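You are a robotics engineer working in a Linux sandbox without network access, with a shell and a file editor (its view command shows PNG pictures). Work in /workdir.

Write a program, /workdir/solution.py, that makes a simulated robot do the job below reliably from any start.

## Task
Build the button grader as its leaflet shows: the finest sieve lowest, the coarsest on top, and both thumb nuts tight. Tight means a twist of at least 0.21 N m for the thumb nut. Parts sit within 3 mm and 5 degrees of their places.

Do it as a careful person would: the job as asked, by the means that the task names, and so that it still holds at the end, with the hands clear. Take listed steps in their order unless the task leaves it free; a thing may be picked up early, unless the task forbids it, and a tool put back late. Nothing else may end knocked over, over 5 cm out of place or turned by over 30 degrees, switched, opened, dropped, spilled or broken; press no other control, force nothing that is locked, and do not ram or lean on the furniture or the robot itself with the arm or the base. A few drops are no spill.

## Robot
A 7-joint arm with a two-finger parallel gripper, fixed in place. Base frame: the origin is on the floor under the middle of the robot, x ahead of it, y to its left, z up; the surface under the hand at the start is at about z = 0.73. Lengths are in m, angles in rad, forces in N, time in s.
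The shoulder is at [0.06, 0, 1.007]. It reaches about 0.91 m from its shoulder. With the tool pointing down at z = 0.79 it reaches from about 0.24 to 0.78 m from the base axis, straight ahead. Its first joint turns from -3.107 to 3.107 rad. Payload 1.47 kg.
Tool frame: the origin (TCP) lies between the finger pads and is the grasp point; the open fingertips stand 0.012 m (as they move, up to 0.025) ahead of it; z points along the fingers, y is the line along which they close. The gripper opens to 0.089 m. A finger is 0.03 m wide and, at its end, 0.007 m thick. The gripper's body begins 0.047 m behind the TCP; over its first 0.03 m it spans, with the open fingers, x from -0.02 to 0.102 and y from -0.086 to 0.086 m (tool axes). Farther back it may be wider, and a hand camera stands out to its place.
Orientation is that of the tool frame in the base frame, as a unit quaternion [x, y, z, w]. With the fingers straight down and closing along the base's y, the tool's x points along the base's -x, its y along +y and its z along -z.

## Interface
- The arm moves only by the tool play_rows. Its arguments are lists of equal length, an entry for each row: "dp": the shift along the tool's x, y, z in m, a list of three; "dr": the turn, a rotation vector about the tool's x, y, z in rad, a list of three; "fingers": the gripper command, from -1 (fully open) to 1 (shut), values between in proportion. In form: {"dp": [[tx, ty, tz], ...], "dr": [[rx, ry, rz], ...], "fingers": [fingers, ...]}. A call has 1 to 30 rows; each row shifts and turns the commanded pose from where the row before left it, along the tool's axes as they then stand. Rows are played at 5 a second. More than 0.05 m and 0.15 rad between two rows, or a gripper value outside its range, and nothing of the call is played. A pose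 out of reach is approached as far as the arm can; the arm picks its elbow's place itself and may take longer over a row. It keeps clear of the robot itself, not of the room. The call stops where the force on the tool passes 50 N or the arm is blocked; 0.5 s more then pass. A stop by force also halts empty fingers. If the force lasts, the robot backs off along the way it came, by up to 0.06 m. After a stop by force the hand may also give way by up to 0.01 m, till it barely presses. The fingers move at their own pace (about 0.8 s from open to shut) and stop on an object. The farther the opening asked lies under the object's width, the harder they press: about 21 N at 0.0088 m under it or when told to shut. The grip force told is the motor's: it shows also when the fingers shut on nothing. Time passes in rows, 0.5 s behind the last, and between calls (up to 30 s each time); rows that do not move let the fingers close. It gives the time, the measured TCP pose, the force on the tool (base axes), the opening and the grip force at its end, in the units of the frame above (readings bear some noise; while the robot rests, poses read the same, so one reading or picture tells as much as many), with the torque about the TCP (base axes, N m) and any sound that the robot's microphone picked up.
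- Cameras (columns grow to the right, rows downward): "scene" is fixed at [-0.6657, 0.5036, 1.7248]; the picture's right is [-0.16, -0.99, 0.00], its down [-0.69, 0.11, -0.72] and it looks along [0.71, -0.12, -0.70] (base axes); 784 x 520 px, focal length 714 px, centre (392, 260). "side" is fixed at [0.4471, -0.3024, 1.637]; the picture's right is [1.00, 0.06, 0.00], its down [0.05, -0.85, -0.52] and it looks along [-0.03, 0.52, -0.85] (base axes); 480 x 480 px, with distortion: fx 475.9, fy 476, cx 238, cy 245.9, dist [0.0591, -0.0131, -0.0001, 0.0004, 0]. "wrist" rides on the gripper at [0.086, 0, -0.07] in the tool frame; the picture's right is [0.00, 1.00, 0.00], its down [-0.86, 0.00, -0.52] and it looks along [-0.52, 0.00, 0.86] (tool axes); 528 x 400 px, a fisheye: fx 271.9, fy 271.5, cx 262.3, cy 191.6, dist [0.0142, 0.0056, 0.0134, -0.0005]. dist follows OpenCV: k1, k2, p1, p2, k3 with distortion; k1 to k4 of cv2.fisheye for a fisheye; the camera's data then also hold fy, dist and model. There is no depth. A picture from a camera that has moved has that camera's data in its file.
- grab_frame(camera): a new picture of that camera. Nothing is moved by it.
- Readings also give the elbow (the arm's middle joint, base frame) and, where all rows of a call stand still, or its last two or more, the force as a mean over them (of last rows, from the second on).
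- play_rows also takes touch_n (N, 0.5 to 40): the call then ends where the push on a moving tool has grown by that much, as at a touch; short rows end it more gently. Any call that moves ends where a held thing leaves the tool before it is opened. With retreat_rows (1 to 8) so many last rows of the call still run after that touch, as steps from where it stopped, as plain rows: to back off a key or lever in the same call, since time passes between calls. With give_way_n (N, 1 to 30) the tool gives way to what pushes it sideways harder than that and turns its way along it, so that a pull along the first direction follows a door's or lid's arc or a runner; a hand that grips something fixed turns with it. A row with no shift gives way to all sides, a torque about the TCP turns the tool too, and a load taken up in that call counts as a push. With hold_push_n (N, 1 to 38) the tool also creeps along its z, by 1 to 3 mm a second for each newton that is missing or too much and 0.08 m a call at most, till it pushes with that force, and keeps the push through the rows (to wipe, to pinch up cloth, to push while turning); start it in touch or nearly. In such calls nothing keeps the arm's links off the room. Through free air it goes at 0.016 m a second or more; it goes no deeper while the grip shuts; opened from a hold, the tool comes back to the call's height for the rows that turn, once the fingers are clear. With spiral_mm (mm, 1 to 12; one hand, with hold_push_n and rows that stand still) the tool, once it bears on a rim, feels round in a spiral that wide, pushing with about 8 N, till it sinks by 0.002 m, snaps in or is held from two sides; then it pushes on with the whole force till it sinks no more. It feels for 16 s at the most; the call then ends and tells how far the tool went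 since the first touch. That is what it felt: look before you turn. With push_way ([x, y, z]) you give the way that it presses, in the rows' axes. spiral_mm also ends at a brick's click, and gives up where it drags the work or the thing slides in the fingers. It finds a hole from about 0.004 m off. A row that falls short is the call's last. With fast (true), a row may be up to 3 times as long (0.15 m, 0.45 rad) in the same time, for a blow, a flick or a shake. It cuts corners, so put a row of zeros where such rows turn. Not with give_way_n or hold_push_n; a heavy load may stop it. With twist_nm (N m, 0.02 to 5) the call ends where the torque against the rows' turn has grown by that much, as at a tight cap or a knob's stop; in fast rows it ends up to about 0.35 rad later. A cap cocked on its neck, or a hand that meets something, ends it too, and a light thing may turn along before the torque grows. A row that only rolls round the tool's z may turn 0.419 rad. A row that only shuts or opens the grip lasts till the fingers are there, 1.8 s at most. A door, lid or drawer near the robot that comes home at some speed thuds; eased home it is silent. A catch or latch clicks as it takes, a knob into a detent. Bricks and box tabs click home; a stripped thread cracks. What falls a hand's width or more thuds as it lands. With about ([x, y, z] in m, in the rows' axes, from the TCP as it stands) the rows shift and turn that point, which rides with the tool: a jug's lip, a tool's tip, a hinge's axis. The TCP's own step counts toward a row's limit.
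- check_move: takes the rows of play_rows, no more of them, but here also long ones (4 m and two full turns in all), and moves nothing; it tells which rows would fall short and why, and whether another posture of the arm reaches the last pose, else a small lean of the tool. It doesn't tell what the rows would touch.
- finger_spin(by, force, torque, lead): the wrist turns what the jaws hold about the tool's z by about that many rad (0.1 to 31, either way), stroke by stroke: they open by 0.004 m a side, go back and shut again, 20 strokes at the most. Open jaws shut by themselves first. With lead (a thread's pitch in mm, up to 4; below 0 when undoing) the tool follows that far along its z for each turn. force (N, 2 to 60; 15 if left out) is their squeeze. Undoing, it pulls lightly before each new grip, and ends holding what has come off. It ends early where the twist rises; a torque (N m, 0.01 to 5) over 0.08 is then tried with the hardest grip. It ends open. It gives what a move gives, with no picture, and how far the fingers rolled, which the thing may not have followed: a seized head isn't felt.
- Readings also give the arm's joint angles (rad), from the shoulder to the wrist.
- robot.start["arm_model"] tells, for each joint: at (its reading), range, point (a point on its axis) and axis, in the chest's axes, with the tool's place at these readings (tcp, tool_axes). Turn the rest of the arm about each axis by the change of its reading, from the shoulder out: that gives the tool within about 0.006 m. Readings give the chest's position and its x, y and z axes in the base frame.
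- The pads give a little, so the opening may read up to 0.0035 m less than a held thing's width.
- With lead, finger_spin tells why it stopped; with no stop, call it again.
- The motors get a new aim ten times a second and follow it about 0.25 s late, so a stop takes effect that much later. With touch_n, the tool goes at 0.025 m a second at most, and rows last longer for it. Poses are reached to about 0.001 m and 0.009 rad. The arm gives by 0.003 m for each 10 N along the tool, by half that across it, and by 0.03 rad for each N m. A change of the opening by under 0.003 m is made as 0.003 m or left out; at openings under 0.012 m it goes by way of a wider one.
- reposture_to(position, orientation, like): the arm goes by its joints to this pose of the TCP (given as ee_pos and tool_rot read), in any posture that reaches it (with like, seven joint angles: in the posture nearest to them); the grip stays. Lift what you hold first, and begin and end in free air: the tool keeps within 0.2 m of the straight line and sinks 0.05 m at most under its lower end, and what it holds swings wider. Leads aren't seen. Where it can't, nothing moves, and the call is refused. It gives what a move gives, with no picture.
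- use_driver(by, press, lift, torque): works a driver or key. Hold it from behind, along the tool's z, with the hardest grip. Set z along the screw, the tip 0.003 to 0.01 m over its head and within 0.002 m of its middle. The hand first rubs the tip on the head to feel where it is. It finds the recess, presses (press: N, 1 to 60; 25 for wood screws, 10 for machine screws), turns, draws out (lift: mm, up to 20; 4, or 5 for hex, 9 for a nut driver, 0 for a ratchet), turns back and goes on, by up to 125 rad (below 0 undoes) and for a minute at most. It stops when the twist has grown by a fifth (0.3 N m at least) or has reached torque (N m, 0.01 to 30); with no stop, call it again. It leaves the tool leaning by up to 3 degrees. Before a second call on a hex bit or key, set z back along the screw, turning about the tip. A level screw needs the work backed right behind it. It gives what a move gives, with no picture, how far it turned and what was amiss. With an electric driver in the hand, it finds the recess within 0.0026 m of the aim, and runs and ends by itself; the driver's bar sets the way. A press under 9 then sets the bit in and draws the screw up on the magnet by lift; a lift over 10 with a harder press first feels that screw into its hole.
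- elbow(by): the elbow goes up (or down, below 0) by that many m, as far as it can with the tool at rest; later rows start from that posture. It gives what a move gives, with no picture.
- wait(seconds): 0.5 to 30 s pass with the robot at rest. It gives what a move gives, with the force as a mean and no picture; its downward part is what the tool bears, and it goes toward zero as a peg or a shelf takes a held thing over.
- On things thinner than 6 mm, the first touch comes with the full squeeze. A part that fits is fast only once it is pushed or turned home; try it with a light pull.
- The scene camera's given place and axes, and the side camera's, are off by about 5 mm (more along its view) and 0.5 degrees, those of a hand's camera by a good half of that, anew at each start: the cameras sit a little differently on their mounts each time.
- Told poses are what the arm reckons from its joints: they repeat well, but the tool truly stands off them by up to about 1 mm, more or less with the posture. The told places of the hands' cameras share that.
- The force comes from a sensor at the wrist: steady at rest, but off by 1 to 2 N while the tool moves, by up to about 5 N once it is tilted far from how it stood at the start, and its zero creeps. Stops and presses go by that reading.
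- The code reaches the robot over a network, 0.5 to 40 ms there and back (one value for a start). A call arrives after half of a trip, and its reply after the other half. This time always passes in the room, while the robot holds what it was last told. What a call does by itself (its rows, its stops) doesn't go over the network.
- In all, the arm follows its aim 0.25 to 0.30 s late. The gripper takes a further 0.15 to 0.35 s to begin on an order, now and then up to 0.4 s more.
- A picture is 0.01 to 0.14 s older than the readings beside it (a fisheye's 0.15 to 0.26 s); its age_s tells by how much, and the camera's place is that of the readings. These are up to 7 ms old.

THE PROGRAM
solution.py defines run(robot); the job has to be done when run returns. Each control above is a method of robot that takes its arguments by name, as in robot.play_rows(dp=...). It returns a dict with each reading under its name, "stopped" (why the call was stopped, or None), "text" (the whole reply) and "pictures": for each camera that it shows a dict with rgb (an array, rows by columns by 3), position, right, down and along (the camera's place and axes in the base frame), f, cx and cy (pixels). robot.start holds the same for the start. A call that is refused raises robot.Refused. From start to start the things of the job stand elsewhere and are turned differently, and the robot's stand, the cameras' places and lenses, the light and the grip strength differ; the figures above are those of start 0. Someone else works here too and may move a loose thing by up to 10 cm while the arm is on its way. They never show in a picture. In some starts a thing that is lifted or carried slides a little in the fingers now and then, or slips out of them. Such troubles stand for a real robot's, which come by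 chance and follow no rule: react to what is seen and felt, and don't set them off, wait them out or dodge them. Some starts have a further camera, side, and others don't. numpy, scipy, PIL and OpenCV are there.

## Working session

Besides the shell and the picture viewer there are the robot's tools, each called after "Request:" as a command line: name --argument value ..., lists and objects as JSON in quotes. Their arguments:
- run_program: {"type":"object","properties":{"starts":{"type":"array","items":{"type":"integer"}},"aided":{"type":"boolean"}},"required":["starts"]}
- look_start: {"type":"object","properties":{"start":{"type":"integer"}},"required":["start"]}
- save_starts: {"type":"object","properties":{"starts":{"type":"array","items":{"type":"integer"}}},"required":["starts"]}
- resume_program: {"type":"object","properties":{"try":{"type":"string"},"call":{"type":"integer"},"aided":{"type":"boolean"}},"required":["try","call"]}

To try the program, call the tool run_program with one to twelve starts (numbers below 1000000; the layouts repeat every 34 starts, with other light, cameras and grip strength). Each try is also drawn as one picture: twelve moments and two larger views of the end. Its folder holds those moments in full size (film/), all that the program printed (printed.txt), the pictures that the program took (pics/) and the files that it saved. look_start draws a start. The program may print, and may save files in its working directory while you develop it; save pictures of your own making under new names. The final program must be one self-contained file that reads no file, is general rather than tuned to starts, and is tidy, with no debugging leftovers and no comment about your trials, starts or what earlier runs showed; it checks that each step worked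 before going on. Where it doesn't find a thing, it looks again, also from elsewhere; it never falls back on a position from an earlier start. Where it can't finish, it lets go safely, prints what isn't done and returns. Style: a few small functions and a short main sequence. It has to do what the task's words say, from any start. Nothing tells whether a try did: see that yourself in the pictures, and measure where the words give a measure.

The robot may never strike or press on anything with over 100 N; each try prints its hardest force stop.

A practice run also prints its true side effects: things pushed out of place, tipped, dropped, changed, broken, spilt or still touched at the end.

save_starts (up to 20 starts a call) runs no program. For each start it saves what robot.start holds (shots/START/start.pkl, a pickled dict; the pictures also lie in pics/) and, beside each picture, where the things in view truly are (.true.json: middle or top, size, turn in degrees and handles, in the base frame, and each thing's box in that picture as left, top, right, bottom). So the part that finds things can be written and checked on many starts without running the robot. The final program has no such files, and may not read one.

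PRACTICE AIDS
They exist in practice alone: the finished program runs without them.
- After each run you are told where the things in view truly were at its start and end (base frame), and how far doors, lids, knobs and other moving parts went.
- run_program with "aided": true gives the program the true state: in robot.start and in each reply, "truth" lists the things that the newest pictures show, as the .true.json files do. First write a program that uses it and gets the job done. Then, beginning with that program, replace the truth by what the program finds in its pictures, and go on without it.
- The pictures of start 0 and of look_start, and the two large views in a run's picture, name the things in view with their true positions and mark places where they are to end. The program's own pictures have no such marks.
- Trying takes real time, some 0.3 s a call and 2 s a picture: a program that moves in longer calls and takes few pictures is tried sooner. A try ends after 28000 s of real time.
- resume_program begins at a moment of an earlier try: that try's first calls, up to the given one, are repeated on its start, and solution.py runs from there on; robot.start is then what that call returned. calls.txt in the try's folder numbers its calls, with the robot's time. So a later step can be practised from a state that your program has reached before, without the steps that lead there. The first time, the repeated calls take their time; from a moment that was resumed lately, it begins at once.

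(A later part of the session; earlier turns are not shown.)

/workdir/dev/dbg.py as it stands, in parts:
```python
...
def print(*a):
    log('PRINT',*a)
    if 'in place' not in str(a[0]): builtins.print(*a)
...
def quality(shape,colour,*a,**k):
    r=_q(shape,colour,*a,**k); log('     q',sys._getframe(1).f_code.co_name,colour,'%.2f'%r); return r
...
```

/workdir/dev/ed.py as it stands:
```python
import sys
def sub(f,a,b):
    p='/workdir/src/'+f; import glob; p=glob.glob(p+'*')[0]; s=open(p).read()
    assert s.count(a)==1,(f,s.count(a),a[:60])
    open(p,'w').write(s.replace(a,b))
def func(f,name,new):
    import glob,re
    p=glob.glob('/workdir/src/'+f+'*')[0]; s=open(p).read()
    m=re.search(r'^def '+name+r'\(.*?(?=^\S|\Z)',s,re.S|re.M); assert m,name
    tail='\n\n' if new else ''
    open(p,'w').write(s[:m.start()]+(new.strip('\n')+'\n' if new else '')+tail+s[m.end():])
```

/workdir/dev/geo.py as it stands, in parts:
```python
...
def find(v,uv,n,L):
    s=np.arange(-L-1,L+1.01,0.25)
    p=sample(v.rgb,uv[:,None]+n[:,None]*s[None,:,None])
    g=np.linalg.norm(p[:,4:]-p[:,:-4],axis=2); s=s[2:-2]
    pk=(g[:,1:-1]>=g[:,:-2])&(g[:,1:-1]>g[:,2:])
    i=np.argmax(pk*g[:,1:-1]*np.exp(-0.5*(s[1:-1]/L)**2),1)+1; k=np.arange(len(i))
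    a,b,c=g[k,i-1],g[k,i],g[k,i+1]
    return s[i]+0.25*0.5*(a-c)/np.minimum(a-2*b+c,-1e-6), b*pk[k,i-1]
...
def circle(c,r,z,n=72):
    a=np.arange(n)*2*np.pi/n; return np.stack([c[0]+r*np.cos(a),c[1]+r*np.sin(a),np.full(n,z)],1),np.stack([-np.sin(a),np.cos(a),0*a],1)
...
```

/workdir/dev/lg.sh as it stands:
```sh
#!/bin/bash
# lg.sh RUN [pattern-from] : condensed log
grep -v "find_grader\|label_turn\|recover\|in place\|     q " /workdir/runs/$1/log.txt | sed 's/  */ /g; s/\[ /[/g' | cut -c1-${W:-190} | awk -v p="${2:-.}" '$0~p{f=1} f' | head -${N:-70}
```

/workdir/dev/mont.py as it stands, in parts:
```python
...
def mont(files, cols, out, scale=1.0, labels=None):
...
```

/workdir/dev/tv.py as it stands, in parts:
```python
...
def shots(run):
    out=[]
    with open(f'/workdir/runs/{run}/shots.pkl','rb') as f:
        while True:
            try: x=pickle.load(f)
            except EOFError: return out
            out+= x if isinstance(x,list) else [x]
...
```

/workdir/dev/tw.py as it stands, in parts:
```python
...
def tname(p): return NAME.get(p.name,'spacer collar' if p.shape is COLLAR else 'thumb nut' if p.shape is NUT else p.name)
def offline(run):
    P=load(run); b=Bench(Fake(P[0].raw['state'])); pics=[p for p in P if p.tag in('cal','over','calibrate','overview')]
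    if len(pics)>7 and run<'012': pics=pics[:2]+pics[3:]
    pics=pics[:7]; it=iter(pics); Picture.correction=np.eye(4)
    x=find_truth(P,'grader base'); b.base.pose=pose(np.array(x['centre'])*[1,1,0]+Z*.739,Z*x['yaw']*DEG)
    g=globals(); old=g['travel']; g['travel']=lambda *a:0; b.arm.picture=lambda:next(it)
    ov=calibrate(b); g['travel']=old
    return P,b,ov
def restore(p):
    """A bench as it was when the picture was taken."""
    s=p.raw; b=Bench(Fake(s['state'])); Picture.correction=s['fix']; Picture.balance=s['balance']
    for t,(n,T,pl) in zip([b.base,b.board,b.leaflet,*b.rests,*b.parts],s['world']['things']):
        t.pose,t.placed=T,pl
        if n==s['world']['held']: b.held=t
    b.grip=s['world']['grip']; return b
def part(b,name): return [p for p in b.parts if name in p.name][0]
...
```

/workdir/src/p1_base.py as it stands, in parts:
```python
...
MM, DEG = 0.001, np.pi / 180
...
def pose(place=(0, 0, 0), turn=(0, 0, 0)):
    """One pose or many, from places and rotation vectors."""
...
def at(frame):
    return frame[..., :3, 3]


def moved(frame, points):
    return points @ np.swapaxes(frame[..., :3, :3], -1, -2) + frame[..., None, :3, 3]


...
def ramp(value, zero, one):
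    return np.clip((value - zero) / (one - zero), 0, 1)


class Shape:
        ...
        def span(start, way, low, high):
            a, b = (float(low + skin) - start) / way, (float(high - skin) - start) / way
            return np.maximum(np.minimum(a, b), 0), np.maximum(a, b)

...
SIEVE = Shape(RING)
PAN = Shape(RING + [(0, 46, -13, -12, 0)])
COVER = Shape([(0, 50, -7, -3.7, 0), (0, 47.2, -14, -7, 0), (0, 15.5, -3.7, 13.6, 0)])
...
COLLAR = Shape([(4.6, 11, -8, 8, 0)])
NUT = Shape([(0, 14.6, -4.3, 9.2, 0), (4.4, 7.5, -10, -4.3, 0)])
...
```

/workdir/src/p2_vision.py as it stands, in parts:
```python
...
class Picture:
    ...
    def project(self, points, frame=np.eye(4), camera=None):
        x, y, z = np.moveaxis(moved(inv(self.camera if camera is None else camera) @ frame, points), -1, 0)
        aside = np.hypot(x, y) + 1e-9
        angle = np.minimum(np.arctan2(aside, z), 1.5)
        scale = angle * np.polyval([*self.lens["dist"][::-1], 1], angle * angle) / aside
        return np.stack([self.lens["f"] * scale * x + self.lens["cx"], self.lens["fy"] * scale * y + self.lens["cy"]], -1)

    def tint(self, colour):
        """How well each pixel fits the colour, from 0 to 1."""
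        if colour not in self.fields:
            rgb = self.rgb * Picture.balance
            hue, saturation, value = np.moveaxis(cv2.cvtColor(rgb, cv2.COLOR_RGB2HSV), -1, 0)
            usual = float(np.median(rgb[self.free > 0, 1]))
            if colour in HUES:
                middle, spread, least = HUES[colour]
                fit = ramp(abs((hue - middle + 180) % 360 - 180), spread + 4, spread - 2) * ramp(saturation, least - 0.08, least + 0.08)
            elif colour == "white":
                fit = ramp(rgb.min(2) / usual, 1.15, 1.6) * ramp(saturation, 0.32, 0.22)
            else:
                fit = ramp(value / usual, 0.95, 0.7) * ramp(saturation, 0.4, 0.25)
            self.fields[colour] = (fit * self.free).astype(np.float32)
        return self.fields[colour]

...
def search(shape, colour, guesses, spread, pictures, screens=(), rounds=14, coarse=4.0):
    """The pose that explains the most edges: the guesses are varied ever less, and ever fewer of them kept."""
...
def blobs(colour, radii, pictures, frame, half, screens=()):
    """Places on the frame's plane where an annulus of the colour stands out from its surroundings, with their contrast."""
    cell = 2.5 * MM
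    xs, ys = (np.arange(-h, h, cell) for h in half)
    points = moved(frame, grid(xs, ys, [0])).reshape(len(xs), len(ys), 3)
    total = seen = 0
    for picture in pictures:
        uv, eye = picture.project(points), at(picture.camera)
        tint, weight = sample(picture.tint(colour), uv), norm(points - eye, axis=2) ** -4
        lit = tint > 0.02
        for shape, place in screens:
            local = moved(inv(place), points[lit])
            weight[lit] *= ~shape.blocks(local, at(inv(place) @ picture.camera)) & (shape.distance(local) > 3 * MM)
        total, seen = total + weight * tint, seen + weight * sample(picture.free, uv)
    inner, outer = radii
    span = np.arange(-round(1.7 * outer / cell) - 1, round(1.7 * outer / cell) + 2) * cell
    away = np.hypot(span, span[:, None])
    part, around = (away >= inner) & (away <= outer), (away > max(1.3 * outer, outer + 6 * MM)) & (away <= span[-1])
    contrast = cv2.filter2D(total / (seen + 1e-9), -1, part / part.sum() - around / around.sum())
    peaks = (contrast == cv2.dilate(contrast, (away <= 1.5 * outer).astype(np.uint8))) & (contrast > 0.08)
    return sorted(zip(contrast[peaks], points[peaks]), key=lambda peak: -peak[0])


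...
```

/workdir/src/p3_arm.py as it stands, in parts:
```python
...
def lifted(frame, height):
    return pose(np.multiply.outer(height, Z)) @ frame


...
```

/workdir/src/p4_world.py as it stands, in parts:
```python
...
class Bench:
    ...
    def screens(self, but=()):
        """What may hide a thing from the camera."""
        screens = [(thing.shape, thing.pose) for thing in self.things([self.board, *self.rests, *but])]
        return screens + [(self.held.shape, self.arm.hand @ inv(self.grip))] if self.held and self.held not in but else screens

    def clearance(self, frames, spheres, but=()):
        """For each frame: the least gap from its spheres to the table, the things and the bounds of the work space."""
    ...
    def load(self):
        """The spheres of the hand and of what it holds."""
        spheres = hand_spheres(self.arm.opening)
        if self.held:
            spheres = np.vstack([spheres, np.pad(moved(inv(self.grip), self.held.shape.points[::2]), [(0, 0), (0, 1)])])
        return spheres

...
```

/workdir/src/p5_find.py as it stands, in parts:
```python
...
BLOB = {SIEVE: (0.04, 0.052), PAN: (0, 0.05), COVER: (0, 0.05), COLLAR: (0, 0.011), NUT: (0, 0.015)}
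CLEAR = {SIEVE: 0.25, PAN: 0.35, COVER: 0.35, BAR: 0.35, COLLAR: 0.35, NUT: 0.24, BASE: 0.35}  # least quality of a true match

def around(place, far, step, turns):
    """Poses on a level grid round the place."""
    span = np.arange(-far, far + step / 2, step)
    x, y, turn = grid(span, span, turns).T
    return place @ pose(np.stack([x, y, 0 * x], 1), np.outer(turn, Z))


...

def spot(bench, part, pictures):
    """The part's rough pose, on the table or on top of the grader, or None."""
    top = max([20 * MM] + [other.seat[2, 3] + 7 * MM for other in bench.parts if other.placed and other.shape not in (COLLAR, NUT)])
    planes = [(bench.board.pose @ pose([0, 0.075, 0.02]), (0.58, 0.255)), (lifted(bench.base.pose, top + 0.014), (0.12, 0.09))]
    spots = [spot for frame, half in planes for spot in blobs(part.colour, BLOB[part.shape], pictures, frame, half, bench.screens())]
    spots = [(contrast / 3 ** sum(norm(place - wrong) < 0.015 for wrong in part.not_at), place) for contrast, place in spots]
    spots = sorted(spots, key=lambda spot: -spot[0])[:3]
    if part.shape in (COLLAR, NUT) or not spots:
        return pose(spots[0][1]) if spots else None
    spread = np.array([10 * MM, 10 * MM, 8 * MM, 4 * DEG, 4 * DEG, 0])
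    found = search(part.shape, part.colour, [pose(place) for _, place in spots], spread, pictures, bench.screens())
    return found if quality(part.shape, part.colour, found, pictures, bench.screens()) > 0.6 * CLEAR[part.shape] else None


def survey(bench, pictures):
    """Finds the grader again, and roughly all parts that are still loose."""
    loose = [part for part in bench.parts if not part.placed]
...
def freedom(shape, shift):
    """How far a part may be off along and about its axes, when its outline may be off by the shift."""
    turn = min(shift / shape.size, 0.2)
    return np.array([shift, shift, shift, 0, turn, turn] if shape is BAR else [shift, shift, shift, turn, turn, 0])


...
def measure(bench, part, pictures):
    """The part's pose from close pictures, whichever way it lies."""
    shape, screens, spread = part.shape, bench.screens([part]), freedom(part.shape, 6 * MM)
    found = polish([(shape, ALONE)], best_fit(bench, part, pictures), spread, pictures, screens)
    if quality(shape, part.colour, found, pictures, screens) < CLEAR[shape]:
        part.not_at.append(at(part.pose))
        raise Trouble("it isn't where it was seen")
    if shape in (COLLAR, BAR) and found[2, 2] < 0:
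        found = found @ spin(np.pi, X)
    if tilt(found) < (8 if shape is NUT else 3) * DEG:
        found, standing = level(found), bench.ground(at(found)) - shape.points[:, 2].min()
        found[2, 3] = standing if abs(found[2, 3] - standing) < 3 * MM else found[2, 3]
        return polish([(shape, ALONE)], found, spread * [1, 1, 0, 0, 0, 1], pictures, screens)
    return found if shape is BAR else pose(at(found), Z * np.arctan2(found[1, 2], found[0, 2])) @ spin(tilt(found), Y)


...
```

```bash
cd /workdir/dev; N=14 ./lg.sh 015_start22 "examine catch"; echo; N=10 ./lg.sh 015_start2 "examine catch"; grep -c . ../runs/015_start2/log.txt; grep "q measure " ../runs/015_start2/log.txt | head -4; grep "q measure " ../runs/015_start22/log.txt | head -3
```

```text
[c31 p10 cpu29] examine catch pan at [388.7 382.3 769. ] tilt 3.9 yaw -109.2 | err [-306.3 132.3 17. ] ttilt 10 tyaw 61.0
[c38 p11 cpu30] play 5 stop: None pos [347.6 351.5 790.2] F [0.1 -0.1 0.3] Mz 0.000 w 25.4 t 80.0 
[c39 p11 cpu30] close_on TROUBLE the fingers didn't get it
[c39 p11 cpu30] PRINT catch pan: the fingers didn't get it
[c51 p14 cpu42] survey 
 catch pan at [389.6 388.5 766.7] tilt 0.4 yaw -0.1 | err [-305.4 138.5 14.7] ttilt 10 tyaw 61.0
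 blue sieve at [136.6 409.5 753. ] tilt 2.2 yaw 0.0 | err [1.6 0.5 -0. ] ttilt 0 tyaw -34.0
 green sieve at [539.1 275.5 753.7] tilt 1.2 yaw 0.0 | err [2.1 -0.5 0.7] ttilt 0 tyaw -45.0
 yellow sieve at [181.9 631.9 759.3] tilt 7.2 yaw -0.1 | err [1.9 -1.1 6.3] ttilt 0 tyaw -45.0
 orange sieve at [392.4 168.8 755. ] tilt 0.7 yaw 0.0 | err [2.4 0.8 2. ] ttilt 0 tyaw -139.0
 red sieve at [277.4 538. 752.1] tilt 3.2 yaw 0.2 | err [1.4 1. -0.9] ttilt 0 tyaw -45.0
 cover at [29.5 525.8 754.7] tilt 0.4 yaw -0.1 | err [1.5 0.8 1.7] ttilt 0 tyaw 104.0
 clamp bar at [280.4 279.5 758.8] tilt 0.2 yaw -45.2 | err [1.4 0.5 0.8] ttilt 0 tyaw -45.0
 right collar at [599.1 5.3 750. ] tilt 0.0 yaw 0.0 | err [1.1 -2.7 3. ] ttilt 0 tyaw 89.0

[c33 p11 cpu31] examine catch pan at [490.9 421.3 767. ] tilt 6.0 yaw -147.6 | err [-341.1 165.3 15. ] ttilt 10 tyaw -106.0
[c40 p12 cpu32] play 5 stop: None pos [535.4 455.8 794.1] F [0.1 -0.3 -0.1] Mz -0.010 w 24.9 t 83.7 
[c41 p12 cpu32] close_on TROUBLE the fingers didn't get it
[c41 p12 cpu32] PRINT catch pan: the fingers didn't get it
[c54 p15 cpu45] survey 
 catch pan at [494. 422. 765.1] tilt 7.2 yaw -0.2 | err [-338. 166. 13.1] ttilt 10 tyaw -106.0
 blue sieve at [232.3 422.1 750.8] tilt 13.1 yaw 0.2 | err [3.3 -0.9 -2.2] ttilt 0 tyaw -122.0
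 green sieve at [644.6 309.3 753.4] tilt 2.1 yaw -0.1 | err [1.6 -1.7 0.4] ttilt 0 tyaw -45.0
 yellow sieve at [285.6 666.4 764.7] tilt 8.4 yaw 0.3 | err [-0.4 -1.6 11.7] ttilt 0 tyaw -45.0
 orange sieve at [504.7 176.5 754.8] tilt 0.4 yaw 0.3 | err [1.7 -1.5 1.8] ttilt 0 tyaw -126.0
398
[c33 p11 cpu31]      q measure white 0.38
[c61 p17 cpu48]      q measure white 0.36
[c89 p23 cpu63]      q measure white 0.36
[c116 p29 cpu80]      q measure white 0.39
[c31 p10 cpu29]      q measure white 0.36
[c58 p16 cpu45]      q measure white 0.38
[c85 p22 cpu61]      q measure white 0.36
```

```bash
cd /workdir/dev; N=200 ./lg.sh 015_start14 "confirm right collar" | grep -v "thumb\|play" | head -24;  grep "q measure white" ../runs/015_start14/log.txt | cut -c1-50| tr '\n' ' '; echo; N=400 ./lg.sh 015_start14 "examine orange" | grep "orange" | head; N=200 ./lg.sh 015_start26 "confirm right collar" | grep -v "thumb\|play" | head -30
```

```text
[c415 p100 cpu90] confirm right collar True off [0.7 -0.1 1. 0. 0. 149.8] at [513.3 265.9 933. ] tilt 0.0 yaw 104.8 | err [0.3 -0.1 1. ] ttilt 0 tyaw 161.0
[c424 p103 cpu92] examine TROUBLE it isn't where it was seen
[c424 p103 cpu92] PRINT left collar: it isn't where it was seen; looking again
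[c433 p106 cpu95] survey 
 left collar at [449.6 332.7 938. ] tilt 0.0 yaw 0.0 | err [-63.4 66.7 6. ] ttilt 0 tyaw 161.0
[c442 p109 cpu97] examine TROUBLE it isn't where it was seen
[c442 p109 cpu97] PRINT left collar: it isn't where it was seen; looking again
[c451 p112 cpu100] survey 
 left collar at [474.4 307.9 938. ] tilt 0.0 yaw 0.0 | err [-38.6 41.9 6. ] ttilt 0 tyaw 161.0
[c460 p115 cpu101] examine TROUBLE it isn't where it was seen
[c460 p115 cpu101] PRINT left collar: it isn't where it was seen; looking again
[c469 p118 cpu105] survey 
 left collar at [438.8 346.3 938. ] tilt 0.0 yaw 0.0 | err [-74.2 80.3 6. ] ttilt 0 tyaw 161.0
[c478 p121 cpu106] examine TROUBLE it isn't where it was seen
[c478 p121 cpu106] PRINT left collar: it isn't where it was seen; looking again
[c487 p124 cpu109] survey 
 left collar at [421.3 354.2 938. ] tilt 0.0 yaw 0.0 | err [-91.7 88.2 6. ] ttilt 0 tyaw 161.0
[c496 p127 cpu111] examine left collar at [420.7 351.6 913.2] tilt 69.7 yaw 45.0 | err [-92.3 85.6 -18.8] ttilt 0 tyaw 161.0
[c496 p127 cpu113] close_on TROUBLE there is no room to take it
[c496 p127 cpu113] PRINT left collar: there is no room to take it
[c506 p130 cpu115] examine left collar at [431.4 342.4 908.5] tilt 69.6 yaw 44.8 | err [-81.6 76.4 -23.5] ttilt 0 tyaw 161.0
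[c506 p130 cpu117] close_on TROUBLE there is no room to take it
[c506 p130 cpu117] PRINT left collar: there is no room to take it
[c515 p133 cpu118] examine left collar at [439.4 334.2 909.3] tilt 69.5 yaw 45.2 | err [-73.6 68.2 -22.7] ttilt 0 tyaw 161.0
[c30 p10 cpu30]      q measure white 0.71 [c395 p96 cpu84]      q measure white 0.71 [c424 p103 cpu92]      q measure white 0.23 [c442 p109 cpu97]      q measure white 0.25 [c460 p115 cpu101]      q measure white 0.26 [c478 p121 cpu106]      q measure white 0.25 [c496 p127 cpu111]      q measure white 0.40 [c506 p130 cpu115]      q measure white 0.59 [c515 p133 cpu118]      q measure white 0.66 [c524 p136 cpu122]      q measure white 0.68 [c533 p139 cpu125]      q measure white 0.45 [c542 p142 cpu129]      q measure white 0.71 [c551 p145 cpu132]      q measure white 0.65 [c560 p148 cpu136]      q measure white 0.71 [c569 p151 cpu139]      q measure white 0.60 [c578 p154 cpu143]      q measure white 0.74 [c587 p157 cpu147]      q measure white 0.56 [c597 p160 cpu150]      q measure white 0.71 
[c256 p64 cpu63] examine orange sieve at [466.1 76.9 753. ] tilt 0.0 yaw 50.1 | err [1.1 0.9 0. ] ttilt 0 tyaw -40.0
[c264 p65 cpu64] close_on orange sieve at [465.7 76.8 753.9] tilt 0.3 yaw 50.2 | err [0.7 0.8 0.9] ttilt 0 tyaw -40.0 part-in-hand [-1. -48.7 22.2] lean 0.0 w 5.6 hand lean 0
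[c266 p66 cpu64] measure_grip orange sieve at [465.6 75.4 793.3] tilt 0.0 yaw 49.2 | err [-0.4 0.4 0.3] ttilt 0 tyaw -41.0 part-in-hand [-0.7 -47.6 22.5] lean 0.2 w 5.6
[c269 p67 cpu65] measure_grip orange sieve at [371.7 230.1 874. ] tilt 0.4 yaw -45.0 | err [-0.3 0.1 1. ] ttilt 0 tyaw -134.0 part-in-hand [-0.1 -47.1 22.3] lean 0.4 w 5.6
[c272 p68 cpu66] measure_grip orange sieve at [460.9 319.8 873.2] tilt 0.2 yaw -44.0 | err [-0.1 0.8 1.2] ttilt 0 tyaw -134.0 part-in-hand [-0.3 -47.2 22.6] lean 0.3 w 5.6
[c278 p69 cpu68] confirm orange sieve True off [0.1 0.7 1. -0.3 -0.5 -0.4] at [460.5 319.4 854. ] tilt 0.6 yaw -45.0 | err [0.5 0.4 1. ] ttilt 0 tyaw -135.0
[c622 p120 cpu113] confirm right collar True off [0.6 0.1 1.3 0. 0. 105. ] at [548.4 230.7 933.3] tilt 0.0 yaw 60.1 | err [0.4 -0.3 1.3] ttilt 0 tyaw 42.0
[c632 p123 cpu115] examine TROUBLE it isn't where it was seen
[c632 p123 cpu115] PRINT left collar: it isn't where it was seen; looking again
[c641 p126 cpu117] survey 
 left collar at [497.3 285.1 938. ] tilt 0.0 yaw 0.0 | err [-50.7 54.1 6. ] ttilt 0 tyaw 42.0
[c650 p129 cpu119] examine left collar at [499.3 285.8 916.1] tilt 6.8 yaw -131.6 | err [-48.7 54.8 -15.9] ttilt 0 tyaw 42.0
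[c658 p130 cpu126] close_on TROUBLE the fingers didn't get it
[c658 p130 cpu126] PRINT left collar: the fingers didn't get it
[c670 p133 cpu129] survey 
 left collar at [485.8 292.2 938. ] tilt 0.0 yaw 0.0 | err [-61.2 62.2 6. ] ttilt 0 tyaw 42.0
[c679 p136 cpu130] examine TROUBLE it isn't where it was seen
[c679 p136 cpu130] PRINT left collar: it isn't where it was seen; looking again
[c688 p139 cpu132] survey 
 left collar at [457.6 320. 938. ] tilt 0.0 yaw 0.0 | err [-89.4 90. 6. ] ttilt 0 tyaw 42.0
[c697 p142 cpu134] examine TROUBLE it isn't where it was seen
[c697 p142 cpu134] PRINT left collar: it isn't where it was seen; looking again
[c706 p145 cpu136] survey 
 left collar at [494.8 332.5 938. ] tilt 0.0 yaw 0.0 | err [-52.2 102.5 6. ] ttilt 0 tyaw 42.0
[c715 p148 cpu137] examine TROUBLE it isn't where it was seen
[c715 p148 cpu137] PRINT left collar: it isn't where it was seen; looking again
[c724 p151 cpu140] survey 
 left collar at [523. 251.3 938. ] tilt 0.0 yaw 0.0 | err [-24. 21.3 6. ] ttilt 0 tyaw 42.0
[c733 p154 cpu141] examine TROUBLE it isn't where it was seen
[c733 p154 cpu141] PRINT left collar: it isn't where it was seen; looking again
[c742 p157 cpu144] survey 
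 left collar at [-63.3 545.4 750. ] tilt 0.0 yaw 0.0 | err [-610.3 315.4 -182. ] ttilt 0 tyaw 42.0
[c752 p160 cpu145] examine TROUBLE it isn't where it was seen
[c752 p160 cpu145] PRINT left collar: it isn't where it was seen; looking again
```

```bash
cd /workdir/dev; cat > q7.py <<'EOF'
from tw import *
ims=[]
for run,i in (('015_start14',103),('015_start26',123)):
    P=load(run); pics=P[i:i+3]; b=restore(pics[-1]); print([p.tag for p in pics])
    for p in b.parts[9:10]: p.pose=None
    sp=blobs('white',BLOB[COLLAR],pics,b.board.pose@pose([0,.075,.02]),(.58,.255),b.screens())[:6]
    for c,q in sp: print(round(c,2),q/MM,moved(inv(b.board.pose),q[None])[0]/MM)
    for p in pics:
        im=p.lens['rgb'][:,:,::-1].copy(); t=(np.dstack([p.tint('white')]*3)*255).astype(np.uint8)
        for k,(c,q) in enumerate(sp):
            u=tuple(p.project(q[None])[0].astype(int)); cv2.circle(im,u,12,(0,0,255),1); cv2.putText(im,str(k),(u[0]+10,u[1]),0,.5,(0,0,255))
        ims.append(np.vstack([im[:345],cv2.resize(t[:345],None,fx=1,fy=.5)]))
mont(ims,3,'a.png')
EOF
python q7.py
```

```text
['overview', 'overview', 'overview']
0.28 [685.55 -84.56 750.  ] [445. -75.  20.]
0.22 [-26.88 652.58 750.  ] [-580.   -57.5   20. ]
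0.18 [-51.63 627.83 750.  ] [-580.   -92.5   20. ]
0.17 [-88.75 590.7  750.  ] [-580. -145.   20.]
0.15 [ 68.57 748.04 750.  ] [-580.    77.5   20. ]
0.14 [422.13 550.06 750.  ] [-190.   187.5   20. ]
['overview', 'overview', 'overview']
0.42 [-77.47 531.3  750.  ] [-580. -180.   20.]
0.36 [ 16.32 624.89 750.  ] [-580.   -47.5   20. ]
0.32 [ 673.07 -167.79  750.  ] [ 445.  -142.5   20. ]
0.3 [-10.22 598.4  750.  ] [-580.  -85.   20.]
0.27 [110.12 718.48 750.  ] [-580.   85.   20.]
0.2 [493.57 581.94 750.  ] [-212.5  260.    20. ]
```

View /workdir/dev/a.png

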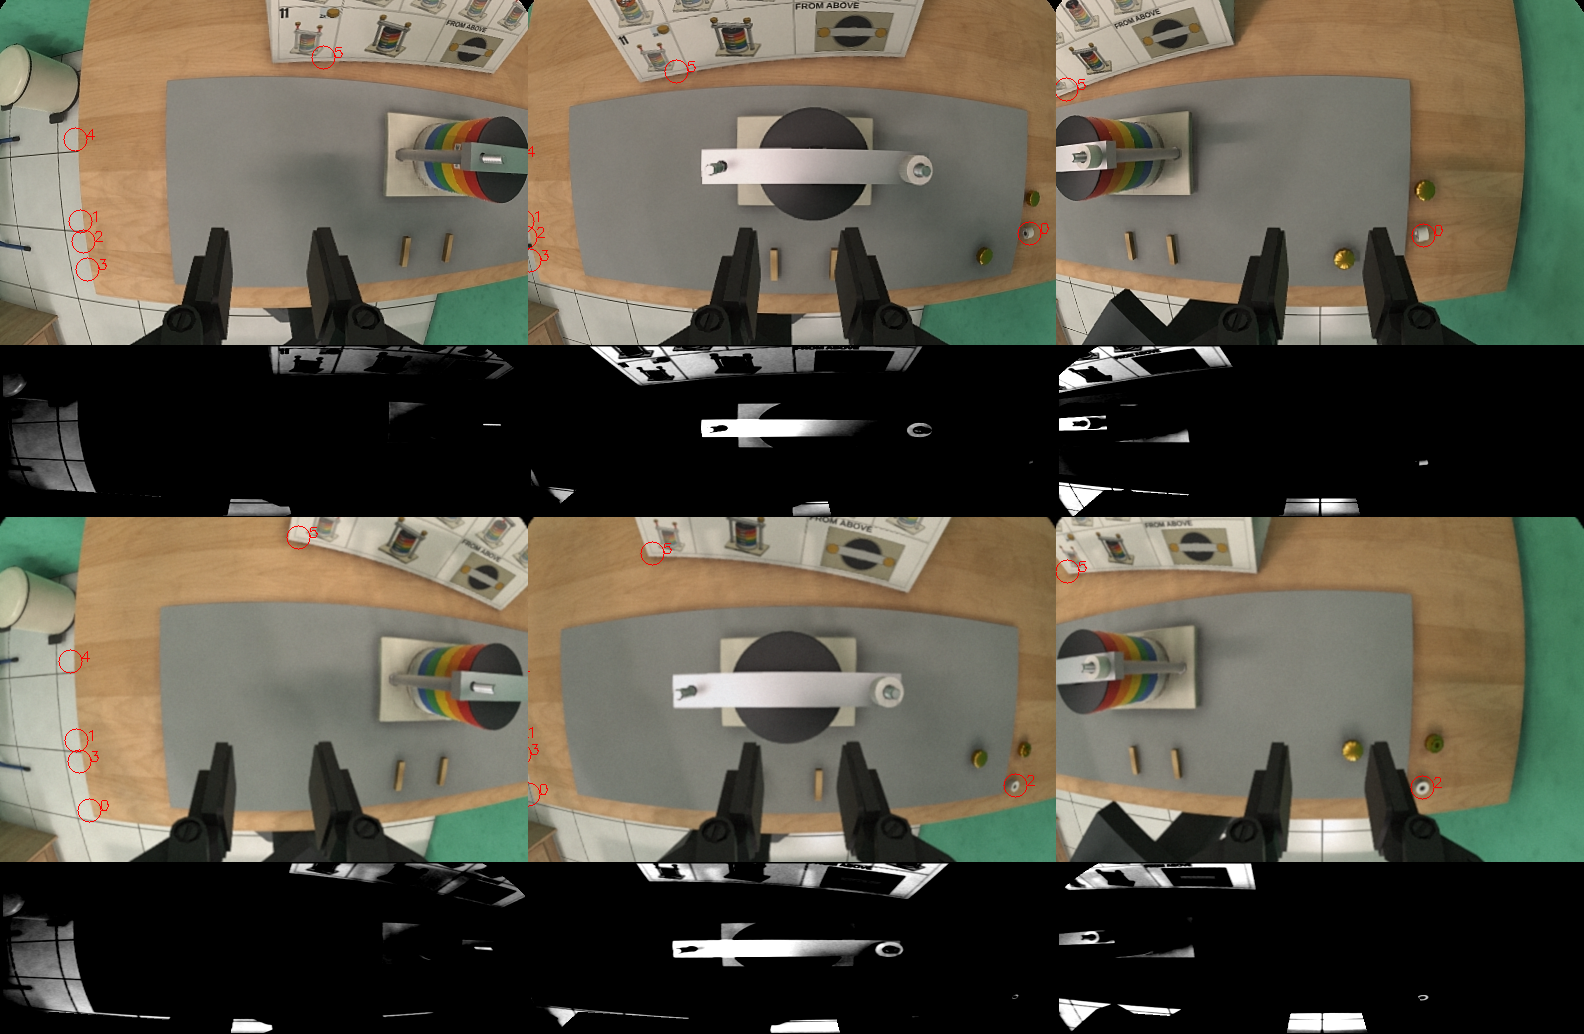

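```bash
cd /workdir/dev; python - <<'EOF'
from ed import *
sub('p2','usual = float(np.median(rgb[self.free > 0, 1]))','usual = float(np.median(rgb.min(2)[self.free > 0]))')
sub('p2','ramp(rgb.min(2) / usual, 1.15, 1.6)','ramp(rgb.min(2) / usual, 1.0, 1.8)')
sub('p2','''    contrast = cv2.filter2D(total / (seen + 1e-9), -1, part / part.sum() - around / around.sum())
''','''    sector = np.round(np.arctan2(span, span[:, None]) * 4 / np.pi) % 8
    masks = [part] + [around & (sector == k) for k in range(8)]
    inside, *beside = (cv2.filter2D(total / (seen + 1e-9), -1, mask / mask.sum()) for mask in masks)
    contrast = inside - np.sort(beside, 0)[-2:].mean(0)
''')
EOF
cat > q8.py <<'EOF'
from tw import *
def surveys(runs,most=3):
    for run in runs:
        if len(shots(run))<8: continue
        if run<'012':
            P,b,ov=offline(run); yield run,b,ov; continue
        P=load(run); i=0; n=0
        idx=[i for i in range(len(P)-2) if [p.tag for p in P[i:i+3]]==['overview']*3]
        for i in idx[:1]+idx[1:][::max(1,len(idx)//most)][:most]:
            yield f'{run}:{i}',restore(P[min(i+3,len(P)-1)]),P[i:i+3]
if __name__=='__main__':
  runs=sorted(r[14:] for g in sys.argv[1:] for r in glob.glob('/workdir/runs/'+g))
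  for run,b,ov in surveys(runs):
    t=time.time(); survey(b,ov); T=[x for p in ov for x in p.truth]; out=f"{run[4:]:13s} {time.time()-t:4.1f}s "
    for p in b.parts:
        if p.placed: continue
        xs=[x for x in T if x['name']==tname(p)]
        out+=' -' if p.pose is None else ' %.0f'%min([norm(at(p.pose)-x['centre'])/MM for x in xs]+[999])
    for shape,col,name in ((COLLAR,'white','spacer collar'),(NUT,'brass','thumb nut')):
        sc=b.screens([p for p in b.parts if p.shape is shape and not p.placed])
        sp=blobs(col,BLOB[shape],ov,b.board.pose@pose([0,.075,.02]),(.58,.255),sc)
        good=[any(norm((q-x['centre'])[:2])<.02 for x in T if x['name']==name) for c,q in sp]
        out+=' | '+' '.join('%.2f'%c for (c,q),g in zip(sp,good) if g)+' / '+' '.join(['%.2f'%c for (c,q),g in zip(sp,good) if not g][:1])
    print(out,flush=True)
EOF
python q8.py '010*' '011*' '012*' '015*'
```

```text
start10       12.3s  416 0 1 7 1 1 0 1 5 7 2 2 | 0.44 0.35 / 0.19 | 0.88 0.81 / 
start13       12.5s  3 1 1 7 1 0 1 2 4 4 2 3 | 0.62 0.54 / 0.17 | 0.88 0.87 / 
start22       12.7s  336 1 2 7 3 1 1 2 3 4 6 2 | 0.53 0.45 / 0.17 | 0.85 0.80 / 
start23       11.2s  5 1 1 3 2 1 3 1 12 3 8 9 | 0.72 0.56 / 0.16 | 0.87 0.84 / 
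start24       12.8s  4 1 1 4 3 1 2 1 9 5 10 3 | 0.58 0.57 / 0.18 | 0.89 0.88 / 
start26       10.8s  4 1 2 4 2 2 1 1 12 12 13 1 | 0.69 0.60 / 0.20 | 0.81 0.74 / 
start16       11.9s  5 2 2 12 3 2 2 1 12 8 2 3 | 0.62 0.28 / 0.16 | 0.80 0.76 / 0.13
start20       12.5s  3 1 1 1 2 2 1 1 10 3 13 2 | 0.74 0.55 / 0.16 | 0.85 0.78 / 
start22       11.8s  334 1 2 2 3 2 1 1 3 4 6 1 | 0.53 0.45 / 0.18 | 0.85 0.78 / 
start23       10.8s  15 1 1 1 1 3 2 1 12 4 7 9 | 0.73 0.56 / 0.18 | 0.88 0.87 / 
start24       11.2s  3 1 2 1 2 2 2 1 9 6 2 10 | 0.57 0.55 / 0.12 | 0.91 0.90 / 
start26       10.9s  3 1 2 13 2 1 2 1 12 12 13 3 | 0.72 0.59 / 0.25 | 0.80 0.75 / 0.12
start9        11.5s  3 2 1 3 1 2 3 1 5 4 9 1 | 0.65 0.59 / 0.13 | 0.85 0.75 / 
start0:5      10.8s  4 2 2 3 2 1 3 1 3 3 13 1 | 0.61 0.53 / 0.16 | 0.85 0.78 / 
start0:77      8.8s  4 2 1 7 2 3 3 12 2 | 0.53 0.50 / 0.15 | 0.87 0.76 / 
start0:149     2.3s  2 7 |  / 0.14 | 0.81 0.72 / 
start0:168     2.4s  7 |  / 0.14 | 0.67 / 
start1:5      10.8s  4 1 2 2 1 2 1 1 4 4 12 3 | 0.53 0.48 / 0.14 | 0.79 0.70 / 
start1:70      3.1s  2 4 4 12 1 | 0.50 0.46 / 0.13 | 0.84 0.69 / 
start1:88      2.7s  4 5 12 1 | 0.49 0.45 / 0.15 | 0.82 0.69 / 
start1:94      2.9s  5 4 12 1 | 0.54 0.51 / 0.13 | 0.81 0.70 / 
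start14:5     10.7s  3 1 2 6 2 1 2 1 9 5 11 3 | 0.64 0.58 / 0.14 | 0.84 0.81 / 
start14:103    2.4s  9 2 12 | 0.62 / 0.11 | 0.85 0.83 / 
start14:109    2.5s  9 11 2 | 0.59 / 0.18 | 0.85 0.80 / 
start14:115    2.4s  109 2 11 | 0.29 / 0.16 | 0.81 0.73 / 
start2:6      10.6s  379 2 2 10 6 3 3 2 6 4 4 2 | 0.50 0.40 / 0.33 | 0.82 0.75 / 0.12
start2:12     10.8s  376 2 2 1 3 1 4 2 8 4 3 6 | 0.52 0.41 / 0.36 | 0.85 0.85 / 
start2:36     10.6s  378 4 3 5 2 1 4 1 10 5 3 6 | 0.52 0.43 / 0.34 | 0.85 0.84 / 
start2:60     10.3s  378 3 2 2 3 1 8 1 8 4 4 2 | 0.48 0.40 / 0.30 | 0.84 0.84 / 
start22:5     10.1s  337 1 2 2 2 1 2 1 4 4 6 2 | 0.57 0.47 / 0.16 | 0.85 0.80 / 
start22:11    10.4s  334 2 2 5 3 3 2 2 4 5 6 3 | 0.52 0.38 / 0.16 | 0.84 0.77 / 
start22:35    10.2s  336 1 3 1 2 2 4 1 4 4 7 3 | 0.51 0.44 / 0.15 | 0.85 0.78 / 
start22:59     9.8s  1 1 3 4 2 1 4 1 4 4 6 3 | 0.53 0.44 / 0.17 | 0.82 0.78 / 
start26:6     10.1s  3 1 1 3 2 2 5 2 12 13 13 2 | 0.65 0.56 / 0.19 | 0.80 0.74 / 
start26:29     9.1s  1 2 4 2 1 3 1 12 13 2 14 | 0.75 0.51 / 0.17 | 0.72 0.63 / 
start26:130    2.3s  12 13 2 | 0.49 / 0.17 | 0.80 0.75 / 
start26:142    2.6s  13 2 14 | 0.46 / 0.13 | 0.81 0.75 / 
```

```bash
cd /workdir/dev; python - <<'EOF'
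from ed import *
func('p5','spot','''
def spot(bench, part, pictures):
    """The part's rough pose, or None. It is sought on the table and, as less likely, on top of the grader."""
    top = max([20 * MM] + [other.seat[2, 3] + 7 * MM for other in bench.parts if other.placed and other.shape not in (COLLAR, NUT)])
    planes = [(1.0, bench.board.pose @ pose([0, 0.075, 0.02]), (0.58, 0.255)), (0.5, lifted(bench.base.pose, top + 0.014), (0.12, 0.09))]
    shape, screens, finds = part.shape, bench.screens(), []
    for odds, frame, half in planes:
        for contrast, place in blobs(part.colour, BLOB[shape], pictures, frame, half, screens)[:2 + len(part.not_at)]:
            found, merit = pose(place), contrast * odds / 3 ** sum(norm(place - wrong) < 0.025 for wrong in part.not_at)
            if shape not in (COLLAR, NUT):
                found = search(shape, part.colour, [found], 1.5 * freedom(shape, 6 * MM), pictures, screens, 10)
                merit *= ramp(quality(shape, part.colour, found, pictures, screens) / CLEAR[shape], 0.5, 1.2)
            finds.append((merit, found))
    merit, found = max(finds, key=lambda find: find[0], default=(0, None))
    return found if merit else None
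''')
sub('p5','PAN: 0.35,','PAN: 0.45,')
sub('p5','''    if quality(shape, part.colour, found, pictures, screens) < CLEAR[shape]:
        part.not_at''','''    sunk = shape in (COLLAR, NUT) and bench.clearance(found[None], shape.dots, [part])[0] < -4.5 * MM
    if sunk or quality(shape, part.colour, found, pictures, screens) < CLEAR[shape]:
        part.not_at''')
EOF
cat > q9.py <<'EOF'
from q8 import *
import q8,tw
_q=tw.quality
def q(shape,col,T,*a):
    r=_q(shape,col,T,*a)
    if shape in (PAN,COVER,SIEVE): Q.append((col,r,at(T)))
    return r
tw.quality=q
runs=sorted(r[14:] for g in sys.argv[1:] for r in glob.glob('/workdir/runs/'+g))
for run,b,ov in surveys(runs,1):
    Q=[]; t=time.time(); survey(b,ov); T=[x for p in ov for x in p.truth]; out=f"{run[4:]:13s} {time.time()-t:4.1f}s "
    for p in b.parts[:7]:
        if p.placed: continue
        xs=[x for x in T if x['name']==tname(p)]
        out+=' | -' if p.pose is None else ' | %.0f'%min([norm(at(p.pose)-x['centre'])/MM for x in xs]+[999])
        out+=''.join((' %.2f' if norm(c-xs[0]['centre'])<.03 else ' (%.2f)')%r for col,r,c in Q if col==p.colour)
    print(out,flush=True)
EOF
python q9.py '010*' '011_start16'  '015*'
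```

```text
start10       10.3s  | 4 0.53 (0.21) (0.44) | 0 0.51 | 1 0.54 | 6 0.59 (0.06) | 1 0.60 | 1 0.61 | 1 0.67 (0.30) (0.09) (0.12)
start13       12.1s  | 6 0.60 (0.11) (0.45) | 1 0.50 | 1 0.52 (0.41) | 1 0.59 (0.00) | 1 0.56 | 0 0.58 | 1 0.68 (0.11) (0.12)
start22       12.1s  | 1 0.52 (0.09) (0.49) | 1 0.54 | 2 0.53 (0.23) | 8 0.57 (0.03) | 3 0.59 | 1 0.58 | 1 0.64 (0.45) (0.19) (0.15)
start23        9.3s  | 3 0.51 (0.19) (0.46) | 1 0.43 | 1 0.48 (0.13) | 4 0.52 | 2 0.52 | 1 0.52 | 3 0.62 (0.11) (0.09)
start24        9.5s  | 2 0.64 (0.20) (0.49) | 2 0.47 | 1 0.51 (0.28) | 11 0.54 (0.07) | 3 0.60 | 1 0.59 | 3 0.64 (0.29) (0.22)
start26        9.4s  | 2 0.53 (0.26) (0.47) | 1 0.51 | 2 0.48 | 4 0.54 (0.02) | 3 0.57 | 2 0.55 | 1 0.59 (0.41) (0.21)
start16        9.1s  | 8 0.54 (0.20) (0.43) | 1 0.54 | 2 0.49 | 13 0.53 (0.06) | 3 0.53 | 1 0.54 | 2 0.62 (0.15) (0.11)
start14:5      9.0s  | 8 0.57 (0.19) (0.49) | 1 0.58 | 2 0.55 | 2 0.63 (0.06) | 2 0.41 | 1 0.59 | 2 0.71 (0.50) (0.23)
start14:103    2.4s 
start2:6       9.5s  | 2 0.53 (0.12) (0.49) | 2 0.56 | 2 0.52 | 14 0.52 (0.06) | 7 0.57 | 2 0.60 | 2 0.67 (0.35) (0.15)
start2:12      9.4s  | 4 0.52 (0.09) (0.45) | 2 0.38 | 2 0.55 | 1 0.59 (0.06) | 4 0.41 | 2 0.58 | 3 0.65 (0.47) (0.19)
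start22:5      9.4s  | 5 0.49 (0.08) (0.42) | 1 0.54 | 2 0.50 | 6 0.57 (0.04) | 3 0.41 | 1 0.54 | 2 0.65 (0.30) (0.13)
start22:11     9.4s  | 2 0.50 (0.08) (0.47) | 7 0.37 | 2 0.50 | 8 0.58 (0.03) | 3 0.57 | 2 0.56 | 4 0.53 (0.16) (0.20)
start26:6      9.7s  | 13 0.56 (0.19) (0.47) | 1 0.50 | 2 0.47 | 12 0.51 (0.03) | 1 0.39 | 2 0.54 | 2 0.62 (0.14) (0.09)
start26:29     7.5s  | 8 0.35 0.33 | 2 0.48 | 4 0.56 (0.03) | 2 0.56 | 1 0.53 | 6 0.62 (0.18) (0.16)
```

```bash
cd /workdir/dev; N=400 ./lg.sh 015_start26 "examine blue" | grep -v "^ " | awk '/examine red/{exit} 1' | grep -v "play 3 stop: row . TOUCH\|play 5" | cut -c1-170 | awk 'NR<5 || NR>17' | head -64
```

```text
[c74 p22 cpu36] examine blue sieve at [276.4 301.8 753. ] tilt 0.0 yaw -43.5 | err [0.4 0.8 0. ] ttilt 0 tyaw -44.0
[c82 p23 cpu37] close_on blue sieve at [276.1 301.3 754. ] tilt 0.2 yaw -43.4 | err [0.1 0.3 1. ] ttilt 0 tyaw -44.0 part-in-hand [0.1 -48.7 22.8] lean 0.0 w 5.3 hand lea
[c84 p24 cpu37] measure_grip blue sieve at [277.8 302.2 794.1] tilt 0.1 yaw -42.9 | err [-0.2 0.2 1.1] ttilt 0 tyaw -43.0 part-in-hand [-0.5 -47.1 23. ] lean 0.3 w 5.3
[c87 p24 cpu37] play 3 stop: row 8: TOUCH pos [288.3 309.5 776.9] F [0. -0.6 0.2] Mz 0.000 w 5.3 t 159.9 
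[c143 p38 cpu57] lower 
[c147 p39 cpu58] confirm blue sieve True off [0.5 0. 0.5 0.4 0.1 -0.2] at [495.5 282.8 790.5] tilt 0.4 yaw -45.1 | err [0.5 0.8 0.5] ttilt 0 tyaw -42.0
[c166 p45 cpu61] examine green sieve at [643.8 170.7 753. ] tilt 0.0 yaw -45.0 | err [0.8 0.7 0. ] ttilt 0 tyaw -45.0
[c174 p46 cpu61] close_on green sieve at [643.3 170.5 753.9] tilt 0.1 yaw -45.3 | err [0.3 0.5 0.9] ttilt 0 tyaw -45.0 part-in-hand [-0.5 48.7 21.9] lean 0.0 w 5.3 hand l
[c176 p47 cpu62] measure_grip green sieve at [643.7 172.2 794.1] tilt 0.4 yaw -45.8 | err [-0.3 0.2 1.1] ttilt 0 tyaw -45.0 part-in-hand [-0.4 47.2 21.5] lean 0.5 w 5.3
[c179 p48 cpu63] measure_grip green sieve at [407.4 195.7 830.7] tilt 0.4 yaw -43.7 | err [0.4 -0.3 1.7] ttilt 1 tyaw -42.0 part-in-hand [0.3 46.7 21.5] lean 0.4 w 5.3
[c182 p49 cpu64] measure_grip green sieve at [495.5 283.4 830.1] tilt 0.4 yaw -43.9 | err [-0.5 0.4 1.1] ttilt 0 tyaw -44.0 part-in-hand [-0.1 47.4 22.3] lean 0.7 w 5.3
[c185 p49 cpu65] play 3 stop: row 6: TOUCH pos [520.6 323.2 834.1] F [0.4 -0.4 1. ] Mz 0.010 w 5.3 t 324.9 
[c185 p49 cpu65] lower 
[c189 p50 cpu67] confirm green sieve True off [-0.5 0.9 0.9 0.2 0. -0.3] at [495.3 283.5 811.9] tilt 0.2 yaw -45.2 | err [0.3 -0.5 0.9] ttilt 0 tyaw -45.0
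[c207 p56 cpu69] examine yellow sieve at [286.5 527.1 753. ] tilt 0.0 yaw -44.8 | err [0.5 0.1 0. ] ttilt 0 tyaw -45.0
[c215 p57 cpu70] close_on yellow sieve at [286.2 527.2 754.4] tilt 0.3 yaw -44.8 | err [0.2 0.2 1.4] ttilt 0 tyaw -45.0 part-in-hand [0.6 48.7 21.6] lean 0.0 w 5.5 hand l
[c217 p58 cpu70] measure_grip yellow sieve at [290.8 523.4 794.5] tilt 4.4 yaw -43.9 | err [5.8 -2.6 16.5] ttilt 1 tyaw -44.0 part-in-hand [-3. 53. 21.2] lean 4.3 w 5.5
[c220 p59 cpu70] measure_grip TROUBLE it sits askew in the fingers
[c220 p59 cpu70] PRINT yellow sieve: it sits askew in the fingers
[c223 p59 cpu71] play 3 stop: row 5: TOUCH pos [637.9 150.8 790.9] F [-0.2 -0.2 1.3] Mz 0.000 w 2.5 t 383.5 
[c226 p59 cpu71] set_down 
[c232 p61 cpu73] examine yellow sieve at [642.6 101.1 753. ] tilt 0.0 yaw -131.3 | err [0.6 0.1 0. ] ttilt 0 tyaw -131.0
[c240 p62 cpu73] close_on yellow sieve at [642. 102.2 753.4] tilt 0.4 yaw -131.6 | err [0. 1.2 0.4] ttilt 0 tyaw -131.0 part-in-hand [1. -48.7 22.1] lean 0.0 w 5.5 hand l
[c242 p63 cpu74] measure_grip yellow sieve at [641.2 100.6 793. ] tilt 0.6 yaw -130.6 | err [-0.8 0.6 -0. ] ttilt 0 tyaw -130.0 part-in-hand [-0.8 -48.3 22.6] lean 0.8 w 
[c245 p64 cpu74] measure_grip yellow sieve at [407.4 195. 854.2] tilt 0.5 yaw -43.7 | err [0.4 0. 1.2] ttilt 1 tyaw -45.0 part-in-hand [-0.8 -47.3 21.5] lean 0.2 w 5.5
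[c248 p65 cpu76] measure_grip yellow sieve at [495.5 283.4 852.1] tilt 0.5 yaw -46.0 | err [0.5 0.4 1.1] ttilt 0 tyaw -46.0 part-in-hand [-0.2 -46.6 21.2] lean 0.5 w 5.5
[c250 p65 cpu76] play 3 stop: row 6: TOUCH pos [536. 305.2 854.6] F [0. 0. 0.8] Mz 0.000 w 5.5 t 428.1 
[c250 p65 cpu76] lower 
[c254 p66 cpu78] confirm yellow sieve True off [0.3 -0.5 0.4 -0. 0.2 -0.1] at [494.8 282.5 832.4] tilt 0.2 yaw -45.0 | err [-0.2 0.5 0.4] ttilt 0 tyaw -45.0
[c260 p68 cpu80] examine orange sieve at [498.3 36. 753. ] tilt 0.0 yaw -78.9 | err [0.3 1. 0. ] ttilt 0 tyaw -79.0
[c268 p69 cpu80] close_on orange sieve at [498. 35.2 754.6] tilt 0.1 yaw -79.0 | err [0. 0.2 1.6] ttilt 0 tyaw -79.0 part-in-hand [-0.9 48.7 21.9] lean 0.0 w 5.3 hand lea
[c270 p70 cpu81] measure_grip orange sieve at [499.1 36.6 793.1] tilt 0.6 yaw -78.5 | err [0.1 -0.4 1.1] ttilt 0 tyaw -78.0 part-in-hand [-0.1 47.4 22.6] lean 0.7 w 5.3
[c273 p71 cpu81] measure_grip orange sieve at [407.8 196.5 870.7] tilt 3.2 yaw -45.9 | err [0.8 1.5 3.7] ttilt 1 tyaw -42.0 part-in-hand [1.1 45.6 25.1] lean 2.5 w 4.7
[c276 p72 cpu82] measure_grip orange sieve at [495.6 282.1 871.3] tilt 1.7 yaw -41.4 | err [0.6 1.1 2.3] ttilt 2 tyaw -41.0 part-in-hand [0.6 45.8 26.5] lean 0.9 w 4.7
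[c278 p72 cpu83] play 3 stop: row 5: TOUCH pos [484.6 327.9 881.7] F [0.3 -0.2 1. ] Mz 0.010 w 4.7 t 471.4 
[c279 p72 cpu83] play 6 stop: row 3: TOUCH pos [484.7 328.2 881.7] F [0.2 -0.2 0.9] Mz 0.010 w 4.7 t 472.6 
[c280 p72 cpu83] play 10 stop: None pos [485.6 329.1 881.6] F [-2.6 -1.1 10.1] Mz -0.010 w 4.7 t 473.7 
[c285 p72 cpu83] play 3 stop: row 5: TOUCH pos [485.4 328.2 881.7] F [0.4 0.3 0.8] Mz 0.010 w 4.7 t 479.5 
[c286 p72 cpu83] play 6 stop: row 3: TOUCH pos [485.5 328.3 881.7] F [0. -0.3 1.1] Mz 0.010 w 4.7 t 480.6 
[c287 p72 cpu83] play 10 stop: None pos [486.6 329.3 881.4] F [-2.2 -1.3 9.7] Mz 0.000 w 4.7 t 481.7 
[c292 p72 cpu83] play 3 stop: row 5: TOUCH pos [483.2 327.5 881.6] F [0.3 0. 1. ] Mz 0.000 w 4.7 t 487.5 
[c293 p72 cpu83] play 6 stop: row 3: TOUCH pos [483.5 328.5 881.8] F [0.1 -0.2 1.3] Mz 0.000 w 4.7 t 488.6 
[c294 p72 cpu83] play 10 stop: None pos [484.3 329.5 881.7] F [-2.3 -1. 10. ] Mz -0.010 w 4.7 t 489.8 
[c298 p72 cpu83] play 3 stop: row 5: TOUCH pos [484.3 329. 881.9] F [0.1 -0.2 0.9] Mz 0.000 w 4.7 t 494.5 
[c302 p72 cpu83] play 3 stop: row 5: TOUCH pos [483.7 326.9 881.6] F [0. -0.2 0.7] Mz 0.010 w 4.7 t 499.0 
[c303 p72 cpu83] play 6 stop: row 3: TOUCH pos [483.9 327.2 881.6] F [0.4 -0.1 0.6] Mz 0.010 w 4.7 t 500.2 
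[c304 p72 cpu83] play 10 stop: row 3: TOUCH pos [484.6 328.5 881.6] F [0.3 -0.3 1.3] Mz 0.000 w 4.7 t 501.7 
[c307 p72 cpu83] play 3 stop: row 5: TOUCH pos [483.6 329.2 881.7] F [-0.1 -0.1 1.2] Mz 0.000 w 4.7 t 505.2 
[c308 p72 cpu83] play 6 stop: row 3: TOUCH pos [483.7 329. 881.6] F [-0.1 -0.1 1.1] Mz -0.010 w 4.7 t 506.4 
[c309 p72 cpu83] play 10 stop: None pos [484.4 329.8 881.5] F [-1.6 -0.9 9.2] Mz -0.010 w 4.7 t 507.6 
[c312 p72 cpu83] play 3 stop: row 5: TOUCH pos [485.2 327. 881.6] F [0.1 0.2 0.8] Mz 0.000 w 4.7 t 511.4 
[c313 p72 cpu83] play 6 stop: row 3: TOUCH pos [485.7 327.7 881.6] F [0. -0.1 1. ] Mz 0.000 w 4.7 t 512.5 
[c314 p72 cpu83] play 10 stop: None pos [486.3 328.9 881.4] F [-2.6 -0.8 9.6] Mz -0.020 w 4.7 t 513.7 
[c317 p72 cpu83] play 3 stop: row 5: TOUCH pos [486.8 328.3 881.8] F [-0.1 -0.2 0.7] Mz 0.010 w 4.7 t 517.5 
[c318 p72 cpu83] play 6 stop: row 3: TOUCH pos [487.1 328.6 881.8] F [-0.4 -0.6 1.1] Mz -0.020 w 4.7 t 518.6 
[c319 p72 cpu83] play 10 stop: None pos [487.9 330.2 881.5] F [-2.4 -1.2 9.4] Mz -0.030 w 4.7 t 519.8 
[c322 p72 cpu83] play 3 stop: row 3: TOUCH pos [481.7 326.8 887.8] F [0.1 -0.1 0.4] Mz 0.010 w 4.7 t 523.1 
[c325 p72 cpu83] play 3 stop: row 5: TOUCH pos [485.7 330.8 881.6] F [-0.4 -0.3 0.7] Mz 0.000 w 4.7 t 526.5 
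[c326 p72 cpu83] play 6 stop: row 3: TOUCH pos [485.2 330.7 881.5] F [-0.2 -0.3 1.1] Mz -0.010 w 4.7 t 527.6 
[c327 p72 cpu83] play 10 stop: None pos [485.6 331.8 881.5] F [-2.1 -1. 8.2] Mz -0.020 w 4.7 t 528.8 
[c333 p72 cpu83] play 3 stop: row 4: TOUCH pos [483. 324.9 886.5] F [-0.2 0.2 0.1] Mz 0.010 w 4.7 t 535.1 
[c336 p72 cpu83] play 3 stop: row 3: TOUCH pos [482.1 329.5 887.5] F [0.2 -0.4 -0.3] Mz 0.000 w 4.7 t 538.1 
[c339 p72 cpu83] play 3 stop: row 3: TOUCH pos [485.7 326.2 887.5] F [-0.1 -0.1 0.4] Mz 0.010 w 4.7 t 541.3 
[c340 p72 cpu83] lower TROUBLE it doesn't go onto its seat
```

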